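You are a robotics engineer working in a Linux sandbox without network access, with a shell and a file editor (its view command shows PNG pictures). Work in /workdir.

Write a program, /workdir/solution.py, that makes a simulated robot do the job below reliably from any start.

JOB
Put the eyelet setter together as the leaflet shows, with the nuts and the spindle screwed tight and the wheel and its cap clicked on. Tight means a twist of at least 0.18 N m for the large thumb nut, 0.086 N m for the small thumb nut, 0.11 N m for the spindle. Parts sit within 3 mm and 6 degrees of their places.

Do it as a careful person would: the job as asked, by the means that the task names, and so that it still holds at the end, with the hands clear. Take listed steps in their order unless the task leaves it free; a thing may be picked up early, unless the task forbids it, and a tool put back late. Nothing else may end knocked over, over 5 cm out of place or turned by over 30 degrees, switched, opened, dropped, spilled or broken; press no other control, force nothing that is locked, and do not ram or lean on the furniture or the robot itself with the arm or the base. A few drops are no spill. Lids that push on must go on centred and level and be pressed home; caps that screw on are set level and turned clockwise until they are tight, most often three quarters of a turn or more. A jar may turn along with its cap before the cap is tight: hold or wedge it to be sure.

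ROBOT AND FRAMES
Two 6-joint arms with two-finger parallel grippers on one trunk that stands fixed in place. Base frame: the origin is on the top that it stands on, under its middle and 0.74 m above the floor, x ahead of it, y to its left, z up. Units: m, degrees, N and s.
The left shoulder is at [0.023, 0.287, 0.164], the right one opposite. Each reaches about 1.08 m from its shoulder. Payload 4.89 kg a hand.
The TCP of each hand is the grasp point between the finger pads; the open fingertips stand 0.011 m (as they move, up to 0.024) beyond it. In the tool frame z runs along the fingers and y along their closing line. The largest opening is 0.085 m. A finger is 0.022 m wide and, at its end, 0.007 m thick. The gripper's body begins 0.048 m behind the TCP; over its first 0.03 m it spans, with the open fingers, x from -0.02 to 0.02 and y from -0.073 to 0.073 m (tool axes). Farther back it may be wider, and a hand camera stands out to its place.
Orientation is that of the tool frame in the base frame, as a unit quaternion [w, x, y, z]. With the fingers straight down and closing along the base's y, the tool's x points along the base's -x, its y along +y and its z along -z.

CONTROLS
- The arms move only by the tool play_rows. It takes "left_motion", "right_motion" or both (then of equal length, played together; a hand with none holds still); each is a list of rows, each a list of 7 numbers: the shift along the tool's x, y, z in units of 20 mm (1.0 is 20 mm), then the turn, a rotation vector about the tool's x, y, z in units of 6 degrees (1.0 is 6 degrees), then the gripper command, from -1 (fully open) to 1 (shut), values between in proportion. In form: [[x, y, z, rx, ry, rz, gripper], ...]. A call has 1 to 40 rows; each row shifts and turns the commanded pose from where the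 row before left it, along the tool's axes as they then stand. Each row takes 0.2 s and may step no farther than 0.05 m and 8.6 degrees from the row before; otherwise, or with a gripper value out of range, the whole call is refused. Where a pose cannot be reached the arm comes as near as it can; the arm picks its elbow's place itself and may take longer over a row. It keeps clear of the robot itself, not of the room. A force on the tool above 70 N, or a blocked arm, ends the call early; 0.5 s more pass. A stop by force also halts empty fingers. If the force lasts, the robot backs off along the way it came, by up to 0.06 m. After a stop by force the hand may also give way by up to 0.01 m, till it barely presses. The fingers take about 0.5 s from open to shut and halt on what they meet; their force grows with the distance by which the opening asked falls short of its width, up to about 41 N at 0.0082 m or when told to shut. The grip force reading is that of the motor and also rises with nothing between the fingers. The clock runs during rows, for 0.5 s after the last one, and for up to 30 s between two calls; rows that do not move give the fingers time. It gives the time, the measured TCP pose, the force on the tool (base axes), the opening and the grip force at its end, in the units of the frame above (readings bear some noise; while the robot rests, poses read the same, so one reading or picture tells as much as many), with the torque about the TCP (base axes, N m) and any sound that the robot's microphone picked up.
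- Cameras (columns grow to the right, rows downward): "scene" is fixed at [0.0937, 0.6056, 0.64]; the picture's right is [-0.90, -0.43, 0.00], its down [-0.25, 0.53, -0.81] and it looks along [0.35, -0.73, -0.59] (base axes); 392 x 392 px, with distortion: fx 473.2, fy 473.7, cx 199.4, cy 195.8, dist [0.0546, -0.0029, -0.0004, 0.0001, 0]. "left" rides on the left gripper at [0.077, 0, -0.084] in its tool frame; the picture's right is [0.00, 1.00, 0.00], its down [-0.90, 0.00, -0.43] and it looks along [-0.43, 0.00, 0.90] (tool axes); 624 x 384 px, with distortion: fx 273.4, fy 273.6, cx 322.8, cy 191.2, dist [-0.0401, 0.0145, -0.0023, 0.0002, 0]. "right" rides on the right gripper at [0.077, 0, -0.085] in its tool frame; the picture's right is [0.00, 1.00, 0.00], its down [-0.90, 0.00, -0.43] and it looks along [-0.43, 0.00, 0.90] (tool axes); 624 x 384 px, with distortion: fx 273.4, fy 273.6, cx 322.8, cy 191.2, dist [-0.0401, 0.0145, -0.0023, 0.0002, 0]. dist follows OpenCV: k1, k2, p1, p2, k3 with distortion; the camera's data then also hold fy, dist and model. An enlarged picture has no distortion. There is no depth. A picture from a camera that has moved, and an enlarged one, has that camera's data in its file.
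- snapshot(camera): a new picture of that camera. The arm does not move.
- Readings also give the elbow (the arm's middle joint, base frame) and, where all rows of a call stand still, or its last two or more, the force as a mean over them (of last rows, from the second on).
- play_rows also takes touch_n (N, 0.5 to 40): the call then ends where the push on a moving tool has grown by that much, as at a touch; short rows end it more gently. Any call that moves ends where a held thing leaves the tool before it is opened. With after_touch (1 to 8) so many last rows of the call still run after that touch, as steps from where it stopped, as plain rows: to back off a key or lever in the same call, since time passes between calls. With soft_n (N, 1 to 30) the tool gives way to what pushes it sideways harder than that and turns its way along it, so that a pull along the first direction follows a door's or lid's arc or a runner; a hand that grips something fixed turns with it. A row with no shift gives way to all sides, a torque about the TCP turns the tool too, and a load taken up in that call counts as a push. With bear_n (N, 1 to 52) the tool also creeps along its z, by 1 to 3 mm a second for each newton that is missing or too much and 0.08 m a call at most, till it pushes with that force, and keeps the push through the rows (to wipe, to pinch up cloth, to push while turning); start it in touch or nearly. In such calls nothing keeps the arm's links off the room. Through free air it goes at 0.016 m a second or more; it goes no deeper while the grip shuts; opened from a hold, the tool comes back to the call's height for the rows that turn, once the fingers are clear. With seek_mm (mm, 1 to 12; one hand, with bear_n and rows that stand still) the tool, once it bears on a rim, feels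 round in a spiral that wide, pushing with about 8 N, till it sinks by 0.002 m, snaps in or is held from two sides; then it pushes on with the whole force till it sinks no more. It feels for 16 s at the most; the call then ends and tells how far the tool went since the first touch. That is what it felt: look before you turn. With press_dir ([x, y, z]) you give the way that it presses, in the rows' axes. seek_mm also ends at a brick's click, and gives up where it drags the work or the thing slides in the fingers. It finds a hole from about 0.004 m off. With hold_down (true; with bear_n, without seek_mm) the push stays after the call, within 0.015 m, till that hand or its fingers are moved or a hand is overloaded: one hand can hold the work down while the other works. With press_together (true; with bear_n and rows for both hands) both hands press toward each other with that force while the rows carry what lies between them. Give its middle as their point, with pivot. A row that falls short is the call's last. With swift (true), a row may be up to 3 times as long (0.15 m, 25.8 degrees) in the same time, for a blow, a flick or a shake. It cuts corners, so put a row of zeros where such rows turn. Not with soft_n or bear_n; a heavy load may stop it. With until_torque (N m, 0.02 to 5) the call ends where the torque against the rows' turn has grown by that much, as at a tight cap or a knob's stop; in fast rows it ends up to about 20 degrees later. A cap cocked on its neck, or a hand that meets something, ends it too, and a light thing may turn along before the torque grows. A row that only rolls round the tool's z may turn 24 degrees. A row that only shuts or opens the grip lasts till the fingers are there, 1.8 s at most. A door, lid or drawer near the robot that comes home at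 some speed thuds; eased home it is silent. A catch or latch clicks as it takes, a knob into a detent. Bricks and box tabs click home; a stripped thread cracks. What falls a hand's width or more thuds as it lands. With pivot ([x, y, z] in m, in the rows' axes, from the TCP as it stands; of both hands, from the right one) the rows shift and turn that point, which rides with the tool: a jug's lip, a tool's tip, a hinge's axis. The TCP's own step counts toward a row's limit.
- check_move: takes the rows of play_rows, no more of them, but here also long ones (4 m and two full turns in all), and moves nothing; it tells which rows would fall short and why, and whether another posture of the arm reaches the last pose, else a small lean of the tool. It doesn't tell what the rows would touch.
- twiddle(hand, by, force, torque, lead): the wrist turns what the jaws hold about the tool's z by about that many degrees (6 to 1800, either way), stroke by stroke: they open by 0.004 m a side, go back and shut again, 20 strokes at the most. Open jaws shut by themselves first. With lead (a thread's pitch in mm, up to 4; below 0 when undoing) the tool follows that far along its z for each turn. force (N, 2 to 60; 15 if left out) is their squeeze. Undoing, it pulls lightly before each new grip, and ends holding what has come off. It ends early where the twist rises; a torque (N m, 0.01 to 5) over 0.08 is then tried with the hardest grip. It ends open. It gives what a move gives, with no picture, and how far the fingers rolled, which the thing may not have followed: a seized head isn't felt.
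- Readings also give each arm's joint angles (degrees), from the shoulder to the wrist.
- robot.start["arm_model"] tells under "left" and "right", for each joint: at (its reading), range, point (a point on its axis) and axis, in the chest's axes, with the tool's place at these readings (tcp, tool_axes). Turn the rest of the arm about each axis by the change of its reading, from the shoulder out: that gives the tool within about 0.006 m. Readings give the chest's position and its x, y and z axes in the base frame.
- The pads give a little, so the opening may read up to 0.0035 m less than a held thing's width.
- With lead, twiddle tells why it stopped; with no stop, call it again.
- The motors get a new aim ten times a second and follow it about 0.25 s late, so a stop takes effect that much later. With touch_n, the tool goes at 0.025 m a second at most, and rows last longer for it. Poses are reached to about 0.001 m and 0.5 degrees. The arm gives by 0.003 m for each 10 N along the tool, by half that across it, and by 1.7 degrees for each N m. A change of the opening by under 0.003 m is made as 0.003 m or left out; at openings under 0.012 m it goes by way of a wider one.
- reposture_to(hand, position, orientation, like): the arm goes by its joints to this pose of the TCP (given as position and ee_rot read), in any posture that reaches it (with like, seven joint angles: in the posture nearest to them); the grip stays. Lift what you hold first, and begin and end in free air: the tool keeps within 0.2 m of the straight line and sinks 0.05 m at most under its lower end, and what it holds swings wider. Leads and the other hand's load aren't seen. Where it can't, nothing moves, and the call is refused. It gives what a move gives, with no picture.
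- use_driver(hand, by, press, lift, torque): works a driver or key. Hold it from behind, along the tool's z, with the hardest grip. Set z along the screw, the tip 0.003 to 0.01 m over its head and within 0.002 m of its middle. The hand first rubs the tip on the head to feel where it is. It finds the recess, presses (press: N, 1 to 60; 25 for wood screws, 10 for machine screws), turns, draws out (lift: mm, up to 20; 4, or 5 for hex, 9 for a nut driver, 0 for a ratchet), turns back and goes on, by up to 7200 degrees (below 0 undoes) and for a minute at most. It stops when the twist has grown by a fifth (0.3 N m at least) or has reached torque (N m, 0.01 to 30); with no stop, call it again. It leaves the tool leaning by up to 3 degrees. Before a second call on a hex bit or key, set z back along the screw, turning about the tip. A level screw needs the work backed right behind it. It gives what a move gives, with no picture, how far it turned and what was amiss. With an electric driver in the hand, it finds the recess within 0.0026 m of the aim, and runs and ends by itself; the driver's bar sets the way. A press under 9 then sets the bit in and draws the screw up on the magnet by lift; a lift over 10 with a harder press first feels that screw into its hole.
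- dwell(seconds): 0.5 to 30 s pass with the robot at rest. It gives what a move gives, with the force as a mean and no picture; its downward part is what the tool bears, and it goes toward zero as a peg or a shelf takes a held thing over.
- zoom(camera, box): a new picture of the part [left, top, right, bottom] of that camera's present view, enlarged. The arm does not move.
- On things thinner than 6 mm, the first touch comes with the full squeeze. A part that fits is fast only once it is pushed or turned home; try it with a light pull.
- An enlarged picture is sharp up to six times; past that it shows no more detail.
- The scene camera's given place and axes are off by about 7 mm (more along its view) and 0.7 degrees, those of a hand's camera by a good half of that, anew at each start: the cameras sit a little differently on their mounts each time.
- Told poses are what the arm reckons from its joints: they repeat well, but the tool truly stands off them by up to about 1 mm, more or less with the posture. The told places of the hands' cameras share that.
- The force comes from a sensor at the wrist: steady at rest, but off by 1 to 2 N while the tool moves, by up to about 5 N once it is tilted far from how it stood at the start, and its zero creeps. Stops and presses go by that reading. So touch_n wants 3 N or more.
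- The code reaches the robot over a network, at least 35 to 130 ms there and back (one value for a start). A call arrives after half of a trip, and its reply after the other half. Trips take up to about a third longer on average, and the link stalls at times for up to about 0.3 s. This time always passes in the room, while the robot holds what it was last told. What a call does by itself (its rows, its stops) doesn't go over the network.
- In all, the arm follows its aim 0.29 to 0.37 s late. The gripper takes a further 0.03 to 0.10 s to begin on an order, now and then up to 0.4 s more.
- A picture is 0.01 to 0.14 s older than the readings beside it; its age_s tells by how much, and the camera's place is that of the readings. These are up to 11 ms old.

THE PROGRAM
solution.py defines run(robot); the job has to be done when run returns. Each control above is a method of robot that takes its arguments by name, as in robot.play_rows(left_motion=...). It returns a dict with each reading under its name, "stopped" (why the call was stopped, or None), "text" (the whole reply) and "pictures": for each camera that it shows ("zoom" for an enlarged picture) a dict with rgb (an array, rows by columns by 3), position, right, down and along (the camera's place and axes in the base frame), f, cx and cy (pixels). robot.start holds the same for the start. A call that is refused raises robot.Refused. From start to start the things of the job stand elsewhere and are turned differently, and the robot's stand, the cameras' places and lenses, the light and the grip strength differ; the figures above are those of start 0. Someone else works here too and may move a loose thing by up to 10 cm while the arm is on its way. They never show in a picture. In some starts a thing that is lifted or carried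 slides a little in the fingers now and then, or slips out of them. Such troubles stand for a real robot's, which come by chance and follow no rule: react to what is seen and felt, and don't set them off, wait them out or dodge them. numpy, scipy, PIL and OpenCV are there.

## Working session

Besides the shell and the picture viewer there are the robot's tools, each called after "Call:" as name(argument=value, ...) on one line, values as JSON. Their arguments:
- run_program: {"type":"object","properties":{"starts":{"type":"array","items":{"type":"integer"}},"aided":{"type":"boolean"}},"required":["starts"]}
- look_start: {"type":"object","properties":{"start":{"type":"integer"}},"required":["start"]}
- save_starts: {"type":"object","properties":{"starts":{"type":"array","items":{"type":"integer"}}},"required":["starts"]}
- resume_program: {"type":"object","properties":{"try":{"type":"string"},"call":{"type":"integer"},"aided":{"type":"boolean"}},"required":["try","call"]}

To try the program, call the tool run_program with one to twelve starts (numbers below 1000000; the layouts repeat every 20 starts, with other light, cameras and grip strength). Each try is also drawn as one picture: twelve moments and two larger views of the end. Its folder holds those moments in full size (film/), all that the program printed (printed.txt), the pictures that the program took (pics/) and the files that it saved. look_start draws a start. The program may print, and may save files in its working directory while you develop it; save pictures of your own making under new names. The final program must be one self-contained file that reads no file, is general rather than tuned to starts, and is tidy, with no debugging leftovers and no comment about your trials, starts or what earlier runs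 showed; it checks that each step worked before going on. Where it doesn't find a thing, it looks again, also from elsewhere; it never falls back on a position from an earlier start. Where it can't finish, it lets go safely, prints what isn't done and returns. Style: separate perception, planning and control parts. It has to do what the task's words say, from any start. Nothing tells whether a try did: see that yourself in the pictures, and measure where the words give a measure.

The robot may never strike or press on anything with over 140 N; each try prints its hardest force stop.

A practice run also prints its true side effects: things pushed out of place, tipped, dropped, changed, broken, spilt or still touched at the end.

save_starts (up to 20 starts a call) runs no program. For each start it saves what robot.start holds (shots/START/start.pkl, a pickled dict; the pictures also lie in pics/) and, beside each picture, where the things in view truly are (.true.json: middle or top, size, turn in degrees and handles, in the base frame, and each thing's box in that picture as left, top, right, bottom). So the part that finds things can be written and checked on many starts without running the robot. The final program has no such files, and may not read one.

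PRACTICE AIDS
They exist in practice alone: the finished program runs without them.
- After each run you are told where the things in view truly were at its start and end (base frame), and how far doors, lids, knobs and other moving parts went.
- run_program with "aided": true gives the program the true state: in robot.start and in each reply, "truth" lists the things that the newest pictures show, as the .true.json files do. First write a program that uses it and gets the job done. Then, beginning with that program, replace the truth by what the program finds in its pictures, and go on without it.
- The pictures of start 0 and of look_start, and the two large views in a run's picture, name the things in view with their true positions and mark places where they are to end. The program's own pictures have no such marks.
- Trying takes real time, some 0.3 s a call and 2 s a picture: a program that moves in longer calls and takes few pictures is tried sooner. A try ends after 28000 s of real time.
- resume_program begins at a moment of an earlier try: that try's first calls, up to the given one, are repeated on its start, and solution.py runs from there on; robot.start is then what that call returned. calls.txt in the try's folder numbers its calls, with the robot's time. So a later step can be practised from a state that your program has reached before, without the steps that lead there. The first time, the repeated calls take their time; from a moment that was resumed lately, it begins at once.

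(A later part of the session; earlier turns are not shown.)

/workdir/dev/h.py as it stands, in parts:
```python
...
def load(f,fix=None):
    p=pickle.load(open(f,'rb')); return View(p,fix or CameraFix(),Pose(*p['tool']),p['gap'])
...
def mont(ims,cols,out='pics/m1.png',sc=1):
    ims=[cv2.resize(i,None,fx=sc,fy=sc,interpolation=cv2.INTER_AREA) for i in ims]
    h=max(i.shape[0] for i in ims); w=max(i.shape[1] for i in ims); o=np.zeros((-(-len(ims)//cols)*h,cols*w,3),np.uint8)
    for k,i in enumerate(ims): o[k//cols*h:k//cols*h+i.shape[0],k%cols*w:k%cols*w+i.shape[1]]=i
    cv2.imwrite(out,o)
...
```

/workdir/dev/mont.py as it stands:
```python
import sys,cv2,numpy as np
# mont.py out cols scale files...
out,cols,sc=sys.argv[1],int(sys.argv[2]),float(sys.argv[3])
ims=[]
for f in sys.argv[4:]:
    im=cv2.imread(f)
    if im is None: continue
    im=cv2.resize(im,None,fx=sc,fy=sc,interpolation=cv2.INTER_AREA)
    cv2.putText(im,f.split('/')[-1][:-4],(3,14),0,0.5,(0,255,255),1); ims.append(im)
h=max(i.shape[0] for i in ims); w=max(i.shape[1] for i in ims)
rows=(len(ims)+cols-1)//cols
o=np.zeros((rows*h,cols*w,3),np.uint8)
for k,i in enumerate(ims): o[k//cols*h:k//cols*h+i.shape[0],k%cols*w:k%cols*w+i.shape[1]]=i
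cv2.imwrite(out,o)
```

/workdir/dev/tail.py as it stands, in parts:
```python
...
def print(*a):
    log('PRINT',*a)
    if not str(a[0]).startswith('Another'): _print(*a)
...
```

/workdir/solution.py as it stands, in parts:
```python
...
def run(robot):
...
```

Call:
run_program(starts=[110,111,112,113,114,115,116,117,118,119])

```text
start 110: the program ran to its end; ended at 1218 s after 827 calls; force stops 0; side effects: none; picture: runs/057_start110/film.png
truly, at the start (base frame, m): lower die middle [0.43, 0.145, 0.037], turned -90.0 degrees; cloth fence middle [0.132, -0.017, 0.009], turned 100.0 degrees; return spring middle [0.415, 0.293, 0.029], turned 159.0 degrees; buffer middle [0.328, -0.11, 0.015], turned -22.0 degrees; return spring middle [0.243, 0.035, 0.029], turned 60.0 degrees; buffer middle [0.285, -0.125, 0.015], turned -90.0 degrees; ram plate middle [0.26, 0.225, 0.016], turned -2.0 degrees; top punch middle [0.445, -0.047, 0.028], turned 30.0 degrees; yoke middle [0.257, -0.28, 0.016], turned 134.0 degrees; large thumb nut middle [0.062, 0.097, 0.007], turned 44.0 degrees; large thumb nut middle [0.244, -0.096, 0.016], turned 1.0 degrees; small thumb nut middle [0.375, 0.293, 0.016], turned -10.0 degrees; spindle middle [0.364, -0.283, 0.022], turned 131.0 degrees; hand wheel middle [0.252, 0.318, 0.02], turned 35.0 degrees; hub cap middle [0.455, -0.232, 0.015], turned 122.0 degrees; leaflet middle [0.584, 0.01, 0.142], turned -90.0 degrees
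truly, at the end (base frame, m): lower die middle [0.318, 0.01, 0.031], turned -120.0 degrees; cloth fence middle [0.366, 0.01, 0.038], turned -90.0 degrees; return spring middle [0.318, -0.038, 0.051], turned 119.0 degrees; ram plate middle [0.318, 0.01, 0.078], turned -90.0 degrees; top punch middle [0.318, 0.01, 0.078], turned 45.0 degrees; yoke middle [0.318, 0.01, 0.113], turned -90.0 degrees; large thumb nut middle [0.318, -0.038, 0.127], turned -147.0 degrees; large thumb nut middle [0.318, 0.058, 0.127], turned -54.0 degrees; small thumb nut middle [0.366, -0.01, 0.052], turned -114.0 degrees; hand wheel middle [0.318, 0.01, 0.151], turned -11.0 degrees; hub cap middle [0.318, 0.01, 0.162], turned -165.0 degrees
Another attempt, since the return spring wasn't where the jaws closed.
Another attempt, since the ram plate slipped from the fingers.
Another attempt, since the large thumb nut slipped from the fingers.
The eyelet setter is put together.

start 111: the program ran to its end; ended at 1183 s after 782 calls; force stops 0; side effects: none; picture: runs/057_start111/film.png
truly, at the start (base frame, m): lower die middle [0.43, 0.045, 0.037], turned -90.0 degrees; cloth fence middle [0.192, -0.059, 0.016], turned 142.0 degrees; return spring middle [0.353, 0.145, 0.029], turned -111.0 degrees; buffer middle [0.248, 0.189, 0.015], turned 126.0 degrees; return spring middle [0.484, -0.375, 0.029], turned 14.0 degrees; buffer middle [0.213, -0.224, 0.015], turned 163.0 degrees; ram plate middle [0.26, 0.125, 0.016], turned -2.0 degrees; top punch middle [0.24, -0.266, 0.028], turned 147.0 degrees; yoke middle [0.268, -0.374, 0.016], turned 38.0 degrees; large thumb nut middle [0.24, -0.165, 0.016], turned -64.0 degrees; small thumb nut middle [0.195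, 0.183, 0.016], turned 169.0 degrees; spindle middle [0.426, -0.149, 0.022], turned 129.0 degrees; hand wheel middle [0.422, 0.165, 0.02], turned 11.0 degrees; hub cap middle [0.297, -0.264, 0.015], turned -133.0 degrees; leaflet middle [0.584, -0.09, 0.142], turned -90.0 degrees; blue project board middle [0.42, -0.09, 0.019], turned -90.0 degrees
truly, at the end (base frame, m): lower die middle [0.317, -0.089, 0.031], turned -105.0 degrees; cloth fence middle [0.366, -0.089, 0.038], turned -90.0 degrees; return spring middle [0.319, -0.041, 0.051], turned 101.0 degrees; return spring middle [0.317, -0.137, 0.051], turned 58.0 degrees; buffer middle [0.318, -0.041, 0.091], turned 102.0 degrees; ram plate middle [0.318, -0.09, 0.078], turned -90.0 degrees; yoke middle [0.317, -0.089, 0.113], turned 90.0 degrees; large thumb nut middle [0.318, -0.137, 0.127], turned 81.0 degrees; large thumb nut middle [0.318, -0.041, 0.127], turned 141.0 degrees; small thumb nut middle [0.366, -0.11, 0.052], turned 105.0 degrees; spindle middle [0.317, -0.089, 0.126], turned 122.0 degrees; hand wheel middle [0.317, -0.089, 0.151], turned -19.0 degrees; hub cap middle [0.317, -0.089, 0.162], turned -103.0 degrees
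Another attempt, since the return spring wasn't where the jaws closed.
The eyelet setter is put together.

start 112: the program ran to its end; ended at 1081 s after 709 calls; force stops 0; side effects: none; picture: runs/057_start112/film.png
truly, at the start (base frame, m): lower die middle [0.43, 0.095, 0.037], turned -90.0 degrees; cloth fence middle [0.164, -0.062, 0.016], turned -10.0 degrees; return spring middle [0.348, 0.231, 0.029], turned 147.0 degrees; buffer middle [0.438, 0.039, 0.015], turned 174.0 degrees; return spring middle [0.373, -0.294, 0.029], turned -178.0 degrees; buffer middle [0.285, -0.175, 0.015], turned -90.0 degrees; ram plate middle [0.195, 0.233, 0.016], turned 19.0 degrees; top punch middle [0.252, -0.329, 0.028], turned 125.0 degrees; yoke middle [0.26, -0.255, 0.016], turned 3.0 degrees; large thumb nut middle [0.202, 0.012, 0.016], turned 68.0 degrees; large thumb nut middle [0.237, -0.132, 0.016], turned -88.0 degrees; small thumb nut middle [0.327, -0.151, 0.016], turned -92.0 degrees; spindle middle [0.369, -0.337, 0.022], turned -52.0 degrees; hand wheel middle [0.418, 0.192, 0.02], turned 169.0 degrees; hub cap middle [0.291, -0.33, 0.015], turned -159.0 degrees; leaflet middle [0.584, -0.04, 0.142], turned -90.0 degrees
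truly, at the end (base frame, m): lower die middle [0.318, -0.04, 0.031], turned -107.0 degrees; cloth fence middle [0.365, -0.04, 0.038], turned -90.0 degrees; return spring middle [0.319, -0.088, 0.051], turned 121.0 degrees; buffer middle [0.318, -0.088, 0.091], turned 175.0 degrees; return spring middle [0.317, 0.008, 0.051], turned -177.0 degrees; ram plate middle [0.318, -0.041, 0.078], turned -90.0 degrees; yoke middle [0.318, -0.04, 0.113], turned 90.0 degrees; large thumb nut middle [0.318, -0.088, 0.127], turned -164.0 degrees; large thumb nut middle [0.318, 0.008, 0.127], turned 76.0 degrees; small thumb nut middle [0.366, -0.06, 0.052], turned -78.0 degrees; hand wheel middle [0.318, -0.04, 0.151], turned 140.0 degrees; hub cap middle [0.318, -0.04, 0.162], turned -115.0 degrees
The eyelet setter is put together.

start 113: the program ran to its end; ended at 1210 s after 752 calls; force stops 0; side effects: none; picture: runs/057_start113/film.png
truly, at the start (base frame, m): lower die middle [0.48, 0.195, 0.037], turned -90.0 degrees; cloth fence middle [0.261, 0.015, 0.016], turned -16.0 degrees; return spring middle [0.506, 0.146, 0.029], turned -30.0 degrees; buffer middle [0.284, 0.315, 0.015], turned -115.0 degrees; return spring middle [0.493, -0.196, 0.029], turned 114.0 degrees; buffer middle [0.335, -0.075, 0.015], turned -90.0 degrees; ram plate middle [0.336, 0.296, 0.016], turned -90.0 degrees; top punch middle [0.506, -0.027, 0.028], turned 35.0 degrees; yoke middle [0.329, -0.25, 0.016], turned -30.0 degrees; large thumb nut middle [0.118, 0.06, 0.007], turned 52.0 degrees; large thumb nut middle [0.275, -0.042, 0.016], turned 46.0 degrees; small thumb nut middle [0.486, 0.361, 0.016], turned -74.0 degrees; spindle middle [0.537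, -0.217, 0.022], turned -178.0 degrees; hand wheel middle [0.459, 0.264, 0.02], turned -54.0 degrees; hub cap middle [0.294, 0.123, 0.015], turned -90.0 degrees; leaflet middle [0.634, 0.06, 0.142], turned -90.0 degrees
truly, at the end (base frame, m): lower die middle [0.369, 0.061, 0.031], turned -121.0 degrees; cloth fence middle [0.416, 0.061, 0.038], turned -90.0 degrees; return spring middle [0.368, 0.109, 0.051], turned -43.0 degrees; return spring middle [0.369, 0.013, 0.051], turned -170.0 degrees; ram plate middle [0.369, 0.061, 0.078], turned 90.0 degrees; top punch middle [0.369, 0.061, 0.078], turned 50.0 degrees; yoke middle [0.368, 0.061, 0.113], turned 90.0 degrees; large thumb nut middle [0.368, 0.013, 0.127], turned -90.0 degrees; large thumb nut middle [0.368, 0.109, 0.127], turned -158.0 degrees; small thumb nut middle [0.416, 0.041, 0.052], turned -12.0 degrees; hand wheel middle [0.368, 0.061, 0.151], turned -69.0 degrees; hub cap middle [0.368, 0.061, 0.162], turned -75.0 degrees
The eyelet setter is put together.

start 114: the program ran to its end; ended at 1022 s after 682 calls; force stops 0; side effects: none; picture: runs/057_start114/film.png
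truly, at the start (base frame, m): lower die middle [0.48, 0.195, 0.037], turned -90.0 degrees; cloth fence middle [0.268, 0.083, 0.016], turned -24.0 degrees; return spring middle [0.351, 0.204, 0.029], turned 118.0 degrees; buffer middle [0.501, -0.03, 0.015], turned -166.0 degrees; return spring middle [0.478, -0.246, 0.029], turned 155.0 degrees; buffer middle [0.266, -0.005, 0.015], turned 126.0 degrees; ram plate middle [0.285, 0.315, 0.016], turned -91.0 degrees; top punch middle [0.463, -0.004, 0.028], turned 115.0 degrees; yoke middle [0.414, -0.126, 0.016], turned 107.0 degrees; large thumb nut middle [0.219, -0.046, 0.016], turned 60.0 degrees; large thumb nut middle [0.265, -0.075, 0.016], turned 90.0 degrees; small thumb nut middle [0.395, 0.376, 0.016], turned 143.0 degrees; spindle middle [0.423, -0.231, 0.022], turned -7.0 degrees; hand wheel middle [0.462, 0.339, 0.02], turned 66.0 degrees; hub cap middle [0.316, -0.205, 0.015], turned -78.0 degrees; leaflet middle [0.634, 0.06, 0.142], turned -90.0 degrees
truly, at the end (base frame, m): lower die middle [0.368, 0.06, 0.031], turned -120.0 degrees; cloth fence middle [0.416, 0.06, 0.038], turned -90.0 degrees; return spring middle [0.367, 0.107, 0.051], turned 103.0 degrees; buffer middle [0.368, 0.012, 0.091], turned 134.0 degrees; return spring middle [0.368, 0.011, 0.051], turned -162.0 degrees; buffer middle [0.367, 0.108, 0.091], turned 141.0 degrees; ram plate middle [0.368, 0.059, 0.078], turned 90.0 degrees; top punch middle [0.369, 0.06, 0.078], turned 145.0 degrees; yoke middle [0.368, 0.059, 0.113], turned 90.0 degrees; large thumb nut middle [0.368, 0.012, 0.127], turned -153.0 degrees; large thumb nut middle [0.368, 0.108, 0.127], turned -72.0 degrees; small thumb nut middle [0.416, 0.04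, 0.052], turned -161.0 degrees; spindle middle [0.368, 0.059, 0.126], turned 74.0 degrees; hand wheel middle [0.368, 0.059, 0.151], turned 22.0 degrees; hub cap middle [0.368, 0.059, 0.162], turned -48.0 degrees
The eyelet setter is put together.

start 115: the program ran to its end; ended at 1271 s after 817 calls; force stops 0; side effects: none; picture: runs/057_start115/film.png
truly, at the start (base frame, m): lower die middle [0.43, 0.095, 0.037], turned -90.0 degrees; cloth fence middle [0.17, 0.002, 0.016], turned -173.0 degrees; return spring middle [0.503, 0.212, 0.029], turned -53.0 degrees; buffer middle [0.147, 0.204, 0.011], turned -93.0 degrees; return spring middle [0.337, -0.33, 0.029], turned 136.0 degrees; buffer middle [0.24, -0.129, 0.015], turned 60.0 degrees; ram plate middle [0.263, 0.157, 0.016], turned -14.0 degrees; top punch middle [0.242, -0.331, 0.028], turned -152.0 degrees; yoke middle [0.26, -0.255, 0.016], turned 3.0 degrees; large thumb nut middle [0.175, 0.08, 0.016], turned -26.0 degrees; large thumb nut middle [0.215, -0.175, 0.016], turned 90.0 degrees; small thumb nut middle [0.456, 0.271, 0.016], turned 31.0 degrees; spindle middle [0.39, -0.191, 0.022], turned -11.0 degrees; hand wheel middle [0.304, 0.239, 0.02], turned 170.0 degrees; hub cap middle [0.294, -0.181, 0.015], turned -86.0 degrees; leaflet middle [0.584, -0.04, 0.142], turned -90.0 degrees
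truly, at the end (base frame, m): lower die middle [0.318, -0.041, 0.031], turned -106.0 degrees; cloth fence middle [0.366, -0.04, 0.038], turned -90.0 degrees; return spring middle [0.318, -0.088, 0.051], turned -69.0 degrees; buffer middle [0.318, -0.088, 0.091], turned -47.0 degrees; return spring middle [0.318, 0.009, 0.051], turned -11.0 degrees; ram plate middle [0.318, -0.04, 0.078], turned -90.0 degrees; yoke middle [0.318, -0.04, 0.113], turned 90.0 degrees; large thumb nut middle [0.318, -0.088, 0.127], turned 122.0 degrees; large thumb nut middle [0.318, 0.008, 0.127], turned -108.0 degrees; small thumb nut middle [0.366, -0.06, 0.052], turned -71.0 degrees; spindle middle [0.318, -0.04, 0.126], turned 21.0 degrees; hand wheel middle [0.318, -0.04, 0.151], turned 141.0 degrees; hub cap middle [0.318, -0.04, 0.162], turned -71.0 degrees
Another attempt, since the return spring wasn't where the jaws closed.
Another attempt, since the top punch slipped from the fingers.
The eyelet setter is put together.

start 116: the program ran to its end; ended at 1026 s after 667 calls; force stops 0; side effects: none; picture: runs/057_start116/film.png
truly, at the start (base frame, m): lower die middle [0.48, 0.045, 0.037], turned -90.0 degrees; cloth fence middle [0.273, -0.055, 0.016], turned 74.0 degrees; return spring middle [0.462, -0.013, 0.029], turned -125.0 degrees; buffer middle [0.382, -0.223, 0.015], turned 161.0 degrees; return spring middle [0.472, -0.188, 0.029], turned -117.0 degrees; buffer middle [0.337, -0.201, 0.015], turned -93.0 degrees; ram plate middle [0.328, 0.074, 0.016], turned -67.0 degrees; top punch middle [0.506, -0.344, 0.028], turned -115.0 degrees; yoke middle [0.325, -0.382, 0.016], turned 137.0 degrees; large thumb nut middle [0.287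, -0.194, 0.016], turned -91.0 degrees; small thumb nut middle [0.247, 0.189, 0.016], turned 2.0 degrees; spindle middle [0.468, -0.387, 0.022], turned -63.0 degrees; hand wheel middle [0.313, 0.194, 0.02], turned 13.0 degrees; hub cap middle [0.431, -0.333, 0.015], turned 34.0 degrees; leaflet middle [0.634, -0.09, 0.142], turned -90.0 degrees; blue project board middle [0.47, -0.09, 0.019], turned -90.0 degrees
truly, at the end (base frame, m): lower die middle [0.368, -0.09, 0.031], turned -106.0 degrees; cloth fence middle [0.417, -0.089, 0.038], turned -90.0 degrees; return spring middle [0.368, -0.137, 0.051], turned -139.0 degrees; buffer middle [0.368, -0.137, 0.091], turned -139.0 degrees; return spring middle [0.369, -0.042, 0.051], turned -12.0 degrees; buffer middle [0.368, -0.042, 0.091], turned -109.0 degrees; ram plate middle [0.368, -0.09, 0.078], turned -90.0 degrees; top punch middle [0.368, -0.09, 0.078], turned -70.0 degrees; yoke middle [0.369, -0.09, 0.113], turned -90.0 degrees; large thumb nut middle [0.368, -0.138, 0.127], turned 70.0 degrees; large thumb nut middle [0.368, -0.042, 0.127], turned 77.0 degrees; small thumb nut middle [0.416, -0.11, 0.052], turned -75.0 degrees; spindle middle [0.369, -0.09, 0.126], turned -48.0 degrees; hand wheel middle [0.369, -0.09, 0.151], turned -17.0 degrees; hub cap middle [0.369, -0.09, 0.162], turned 63.0 degrees
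The eyelet setter is put together.

start 117: the program ran to its end; ended at 1117 s after 739 calls; force stops 0; side effects: none; picture: runs/057_start117/film.png
truly, at the start (base frame, m): lower die middle [0.48, 0.095, 0.037], turned -90.0 degrees; cloth fence middle [0.248, -0.02, 0.016], turned -92.0 degrees; return spring middle [0.375, 0.069, 0.029], turned 49.0 degrees; buffer middle [0.357, 0.115, 0.015], turned -41.0 degrees; return spring middle [0.519, -0.279, 0.029], turned -46.0 degrees; buffer middle [0.335, -0.147, 0.015], turned -15.0 degrees; ram plate middle [0.411, 0.266, 0.016], turned -86.0 degrees; top punch middle [0.44, -0.166, 0.028], turned -29.0 degrees; yoke middle [0.293, -0.254, 0.016], turned -75.0 degrees; large thumb nut middle [0.204, 0.101, 0.013], turned -79.0 degrees; large thumb nut middle [0.268, -0.126, 0.016], turned -31.0 degrees; small thumb nut middle [0.529, 0.246, 0.016], turned -43.0 degrees; spindle middle [0.397, -0.317, 0.022], turned 131.0 degrees; hand wheel middle [0.481, 0.162, 0.02], turned -17.0 degrees; hub cap middle [0.418, 0.076, 0.015], turned -127.0 degrees; leaflet middle [0.634, -0.04, 0.142], turned -90.0 degrees
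truly, at the end (base frame, m): lower die middle [0.368, -0.041, 0.031], turned -105.0 degrees; cloth fence middle [0.416, -0.041, 0.038], turned -90.0 degrees; return spring middle [0.367, 0.007, 0.051], turned 51.0 degrees; buffer middle [0.368, -0.088, 0.091], turned -56.0 degrees; return spring middle [0.368, -0.089, 0.051], turned -19.0 degrees; buffer middle [0.368, 0.007, 0.091], turned -57.0 degrees; ram plate middle [0.368, -0.041, 0.078], turned -90.0 degrees; yoke middle [0.369, -0.041, 0.113], turned 90.0 degrees; large thumb nut middle [0.368, -0.088, 0.127], turned -120.0 degrees; large thumb nut middle [0.368, 0.008, 0.127], turned 131.0 degrees; small thumb nut middle [0.416, -0.06, 0.052], turned -45.0 degrees; spindle middle [0.369, -0.041, 0.126], turned 36.0 degrees; hand wheel middle [0.369, -0.041, 0.151], turned -17.0 degrees; hub cap middle [0.369, -0.041, 0.162], turned -171.0 degrees
Another attempt, since the small thumb nut wasn't where the jaws closed.
Another attempt, since the spindle slipped from the fingers.
The eyelet setter is put together.

start 118: the program ran to its end; ended at 1230 s after 843 calls; force stops 0; side effects: none; picture: runs/057_start118/film.png
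truly, at the start (base frame, m): lower die middle [0.43, 0.045, 0.037], turned -90.0 degrees; cloth fence middle [0.166, -0.102, 0.016], turned 162.0 degrees; return spring middle [0.257, 0.083, 0.029], turned 89.0 degrees; buffer middle [0.361, 0.177, 0.015], turned 80.0 degrees; return spring middle [0.458, -0.363, 0.029], turned -81.0 degrees; buffer middle [0.259, -0.215, 0.015], turned -60.0 degrees; ram plate middle [0.22, 0.209, 0.016], turned 55.0 degrees; top punch middle [0.392, 0.023, 0.028], turned -153.0 degrees; yoke middle [0.275, -0.354, 0.016], turned 104.0 degrees; large thumb nut middle [0.215, -0.225, 0.016], turned 90.0 degrees; small thumb nut middle [0.297, 0.078, 0.016], turned 102.0 degrees; spindle middle [0.332, -0.258, 0.022], turned -3.0 degrees; hand wheel middle [0.45, 0.184, 0.02], turned -13.0 degrees; hub cap middle [0.422, -0.036, 0.015], turned 62.0 degrees; leaflet middle [0.584, -0.09, 0.142], turned -90.0 degrees; blue project board middle [0.42, -0.09, 0.019], turned -90.0 degrees
truly, at the end (base frame, m): lower die middle [0.319, -0.09, 0.031], turned -105.0 degrees; cloth fence middle [0.367, -0.09, 0.038], turned -89.0 degrees; return spring middle [0.319, -0.042, 0.051], turned 88.0 degrees; buffer middle [0.319, -0.138, 0.091], turned 38.0 degrees; return spring middle [0.319, -0.138, 0.051], turned -41.0 degrees; buffer middle [0.319, -0.042, 0.091], turned -100.0 degrees; ram plate middle [0.319, -0.089, 0.078], turned -90.0 degrees; top punch middle [0.319, -0.089, 0.078], turned 149.0 degrees; yoke middle [0.319, -0.09, 0.113], turned 90.0 degrees; large thumb nut middle [0.319, -0.138, 0.127], turned 19.0 degrees; large thumb nut middle [0.319, -0.042, 0.127], turned -78.0 degrees; small thumb nut middle [0.367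, -0.11, 0.052], turned 23.0 degrees; spindle middle [0.319, -0.09, 0.126], turned -102.0 degrees; hand wheel middle [0.319, -0.09, 0.151], turned -42.0 degrees; hub cap middle [0.319, -0.09, 0.162], turned 139.0 degrees
Another attempt, since the cloth fence slipped from the fingers.
Another attempt, since the buffer wasn't where the jaws closed.
Another attempt, since the top punch slipped from the fingers.
Another attempt, since the yoke slipped from the fingers.
The eyelet setter is put together.

start 119: the program ran to its end; ended at 1152 s after 785 calls; force stops 0; side effects: none; picture: runs/057_start119/film.png
truly, at the start (base frame, m): lower die middle [0.48, 0.095, 0.037], turned -90.0 degrees; cloth fence middle [0.253, -0.009, 0.016], turned -43.0 degrees; return spring middle [0.45, 0.28, 0.029], turned -96.0 degrees; buffer middle [0.325, 0.224, 0.015], turned 10.0 degrees; return spring middle [0.455, -0.341, 0.029], turned 86.0 degrees; buffer middle [0.323, -0.157, 0.015], turned 127.0 degrees; ram plate middle [0.39, 0.195, 0.016], turned -88.0 degrees; top punch middle [0.414, 0.098, 0.028], turned -15.0 degrees; yoke middle [0.345, -0.307, 0.016], turned -76.0 degrees; large thumb nut middle [0.265, -0.175, 0.016], turned 90.0 degrees; small thumb nut middle [0.459, 0.201, 0.016], turned -32.0 degrees; spindle middle [0.428, -0.29, 0.022], turned -57.0 degrees; hand wheel middle [0.54, 0.232, 0.02], turned -88.0 degrees; hub cap middle [0.486, -0.138, 0.015], turned 159.0 degrees; leaflet middle [0.634, -0.04, 0.142], turned -90.0 degrees; blue project board middle [0.47, -0.04, 0.019], turned -90.0 degrees
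truly, at the end (base frame, m): lower die middle [0.369, -0.04, 0.031], turned -105.0 degrees; cloth fence middle [0.417, -0.039, 0.038], turned -90.0 degrees; return spring middle [0.37, -0.087, 0.051], turned -142.0 degrees; buffer middle [0.369, -0.087, 0.091], turned -16.0 degrees; return spring middle [0.368, 0.007, 0.051], turned 144.0 degrees; buffer middle [0.368, 0.008, 0.091], turned 145.0 degrees; ram plate middle [0.369, -0.04, 0.078], turned -90.0 degrees; top punch middle [0.37, -0.039, 0.078], turned -33.0 degrees; yoke middle [0.369, -0.04, 0.113], turned 90.0 degrees; large thumb nut middle [0.369, -0.088, 0.127], turned 129.0 degrees; large thumb nut middle [0.369, 0.008, 0.127], turned -112.0 degrees; small thumb nut middle [0.417, -0.06, 0.052], turned -126.0 degrees; spindle middle [0.369, -0.04, 0.126], turned -28.0 degrees; hand wheel middle [0.369, -0.04, 0.151], turned -103.0 degrees; hub cap middle [0.369, -0.04, 0.162], turned 113.0 degrees
Another attempt, since the ram plate slipped from the fingers.
Another attempt, since the ram plate slipped from the fingers.
Another attempt, since the yoke wasn't where the jaws closed.
The eyelet setter is put together.
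```

```bash
cd /workdir && export OMP_NUM_THREADS=1; cat dev/inner.py; python3 dev/inner.py 057 110 119; python3 dev/mont.py pics/m1.png 4 0.55 $(for n in $(seq 110 119); do ls runs/057_start$n/pics/*_zoom.png | awk -F/ '{split($4,a,"_"); print a[1]+0, $0}' | sort -n | tail -1 | cut -d' ' -f2; done)
```

```text
import glob,cv2,numpy as np,sys
run,lo,hi=sys.argv[1],int(sys.argv[2]),int(sys.argv[3])
ims=[]
for s in range(lo,hi):
    fs=sorted(glob.glob(f'runs/{run}_start{s}/pics/*_zoom.png'),key=lambda f:int(f.split('/')[-1].split('_')[0]))
    best=None
    for f in fs[30:]:
        im=cv2.imread(f); h=cv2.cvtColor(im,cv2.COLOR_BGR2HSV)
        m=((h[...,0]>5)&(h[...,0]<15)&(h[...,1]>170)&(h[...,2]>90)).astype(np.uint8)
        n,_,st,_=cv2.connectedComponentsWithStats(cv2.morphologyEx(m,cv2.MORPH_OPEN,np.ones((3,3))))
        g=((h[...,0]>45)&(h[...,0]<85)&(h[...,1]>50)).mean()
        if (st[1:,4]>500).sum()>=2 and g>.08: best=f
    im=cv2.imread(best) if best else np.zeros((384,624,3),np.uint8); cv2.putText(im,f'{s} {best and best.split("/")[-1]}',(5,22),0,.8,(0,255,255),2); ims.append(cv2.resize(im,(468,288),interpolation=cv2.INTER_AREA))
ims+= [np.zeros_like(ims[0])]*(-len(ims)%3)
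cv2.imwrite('pics/m2.png',np.vstack([np.hstack(ims[i:i+3]) for i in range(0,len(ims),3)]))
```

```bash
cd /workdir && export OMP_NUM_THREADS=1 && python3 dev/inner.py 057 110 120
```

```text
(no output)
```

View /workdir/pics/m2.png

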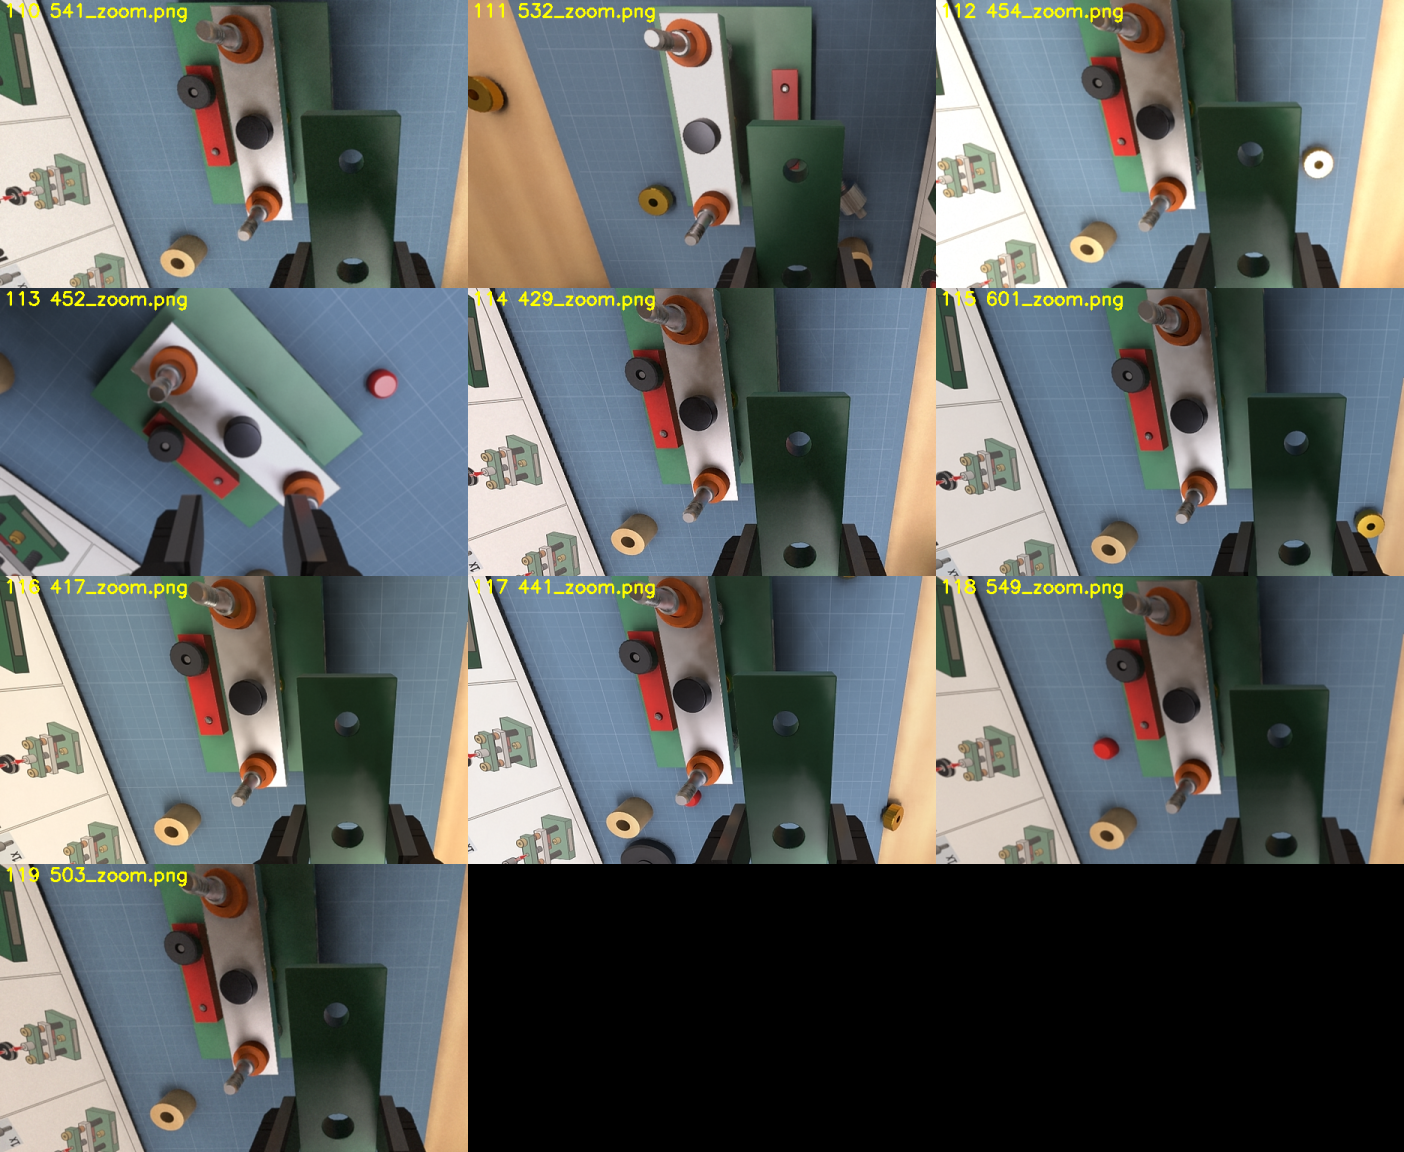

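View /workdir/pics/m1.png

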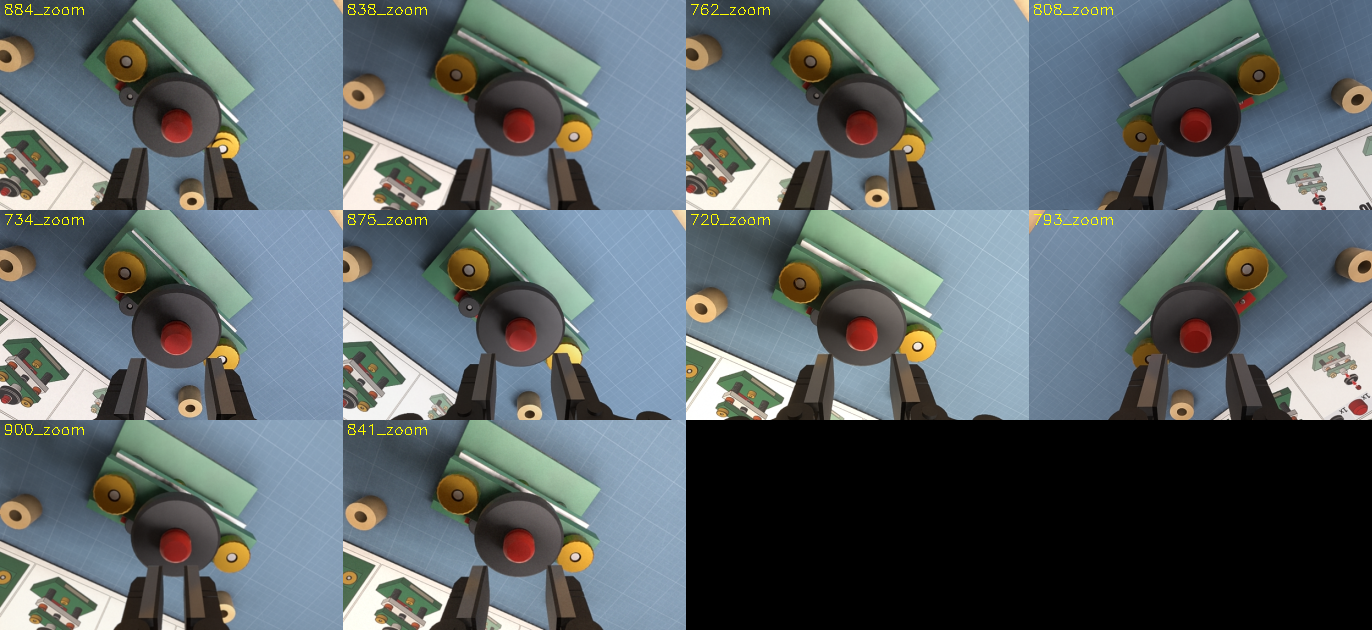

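```bash
cd /workdir && export OMP_NUM_THREADS=1 && md5sum solution.py runs/057_start110/solution.py && python3 - <<'E'
import glob,json,subprocess,numpy as np
fs=sorted(glob.glob('runs/057_start110/pics/*_zoom.png'),key=lambda f:int(f.split('/')[-1].split('_')[0]))
keep=[]
for f in fs:
    n=int(f.split('/')[-1].split('_')[0]); p=json.load(open(f[:-4]+'.json'))
    e,a=np.array(p['position']),np.array(p['along']); hit=e+a*(0.05-e[2])/a[2]
    if 270<n<440 and np.hypot(hit[0]-.32,hit[1]-.01)<.05 and p['f']<900: keep.append(f)
print(len(keep)); subprocess.run(['python3','dev/mont.py','pics/m1.png','3','0.7',*keep[:9]])
E
```

```text
5454c7ece5dca5cbed7b66c562e030d7  solution.py
5454c7ece5dca5cbed7b66c562e030d7  runs/057_start110/solution.py
4
```

View /workdir/pics/m1.png

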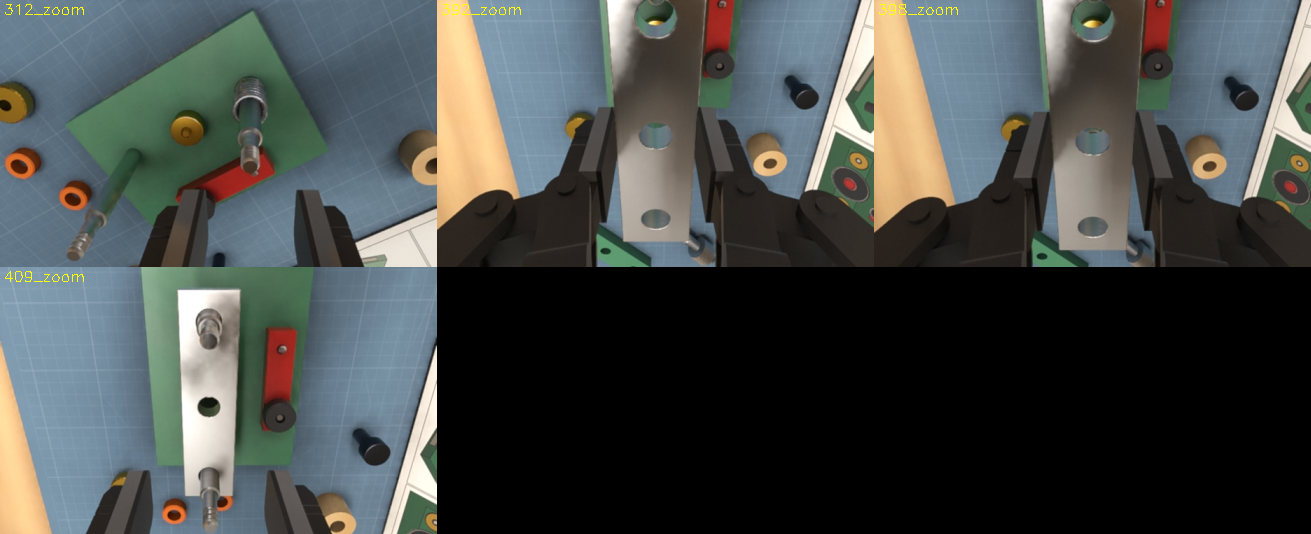

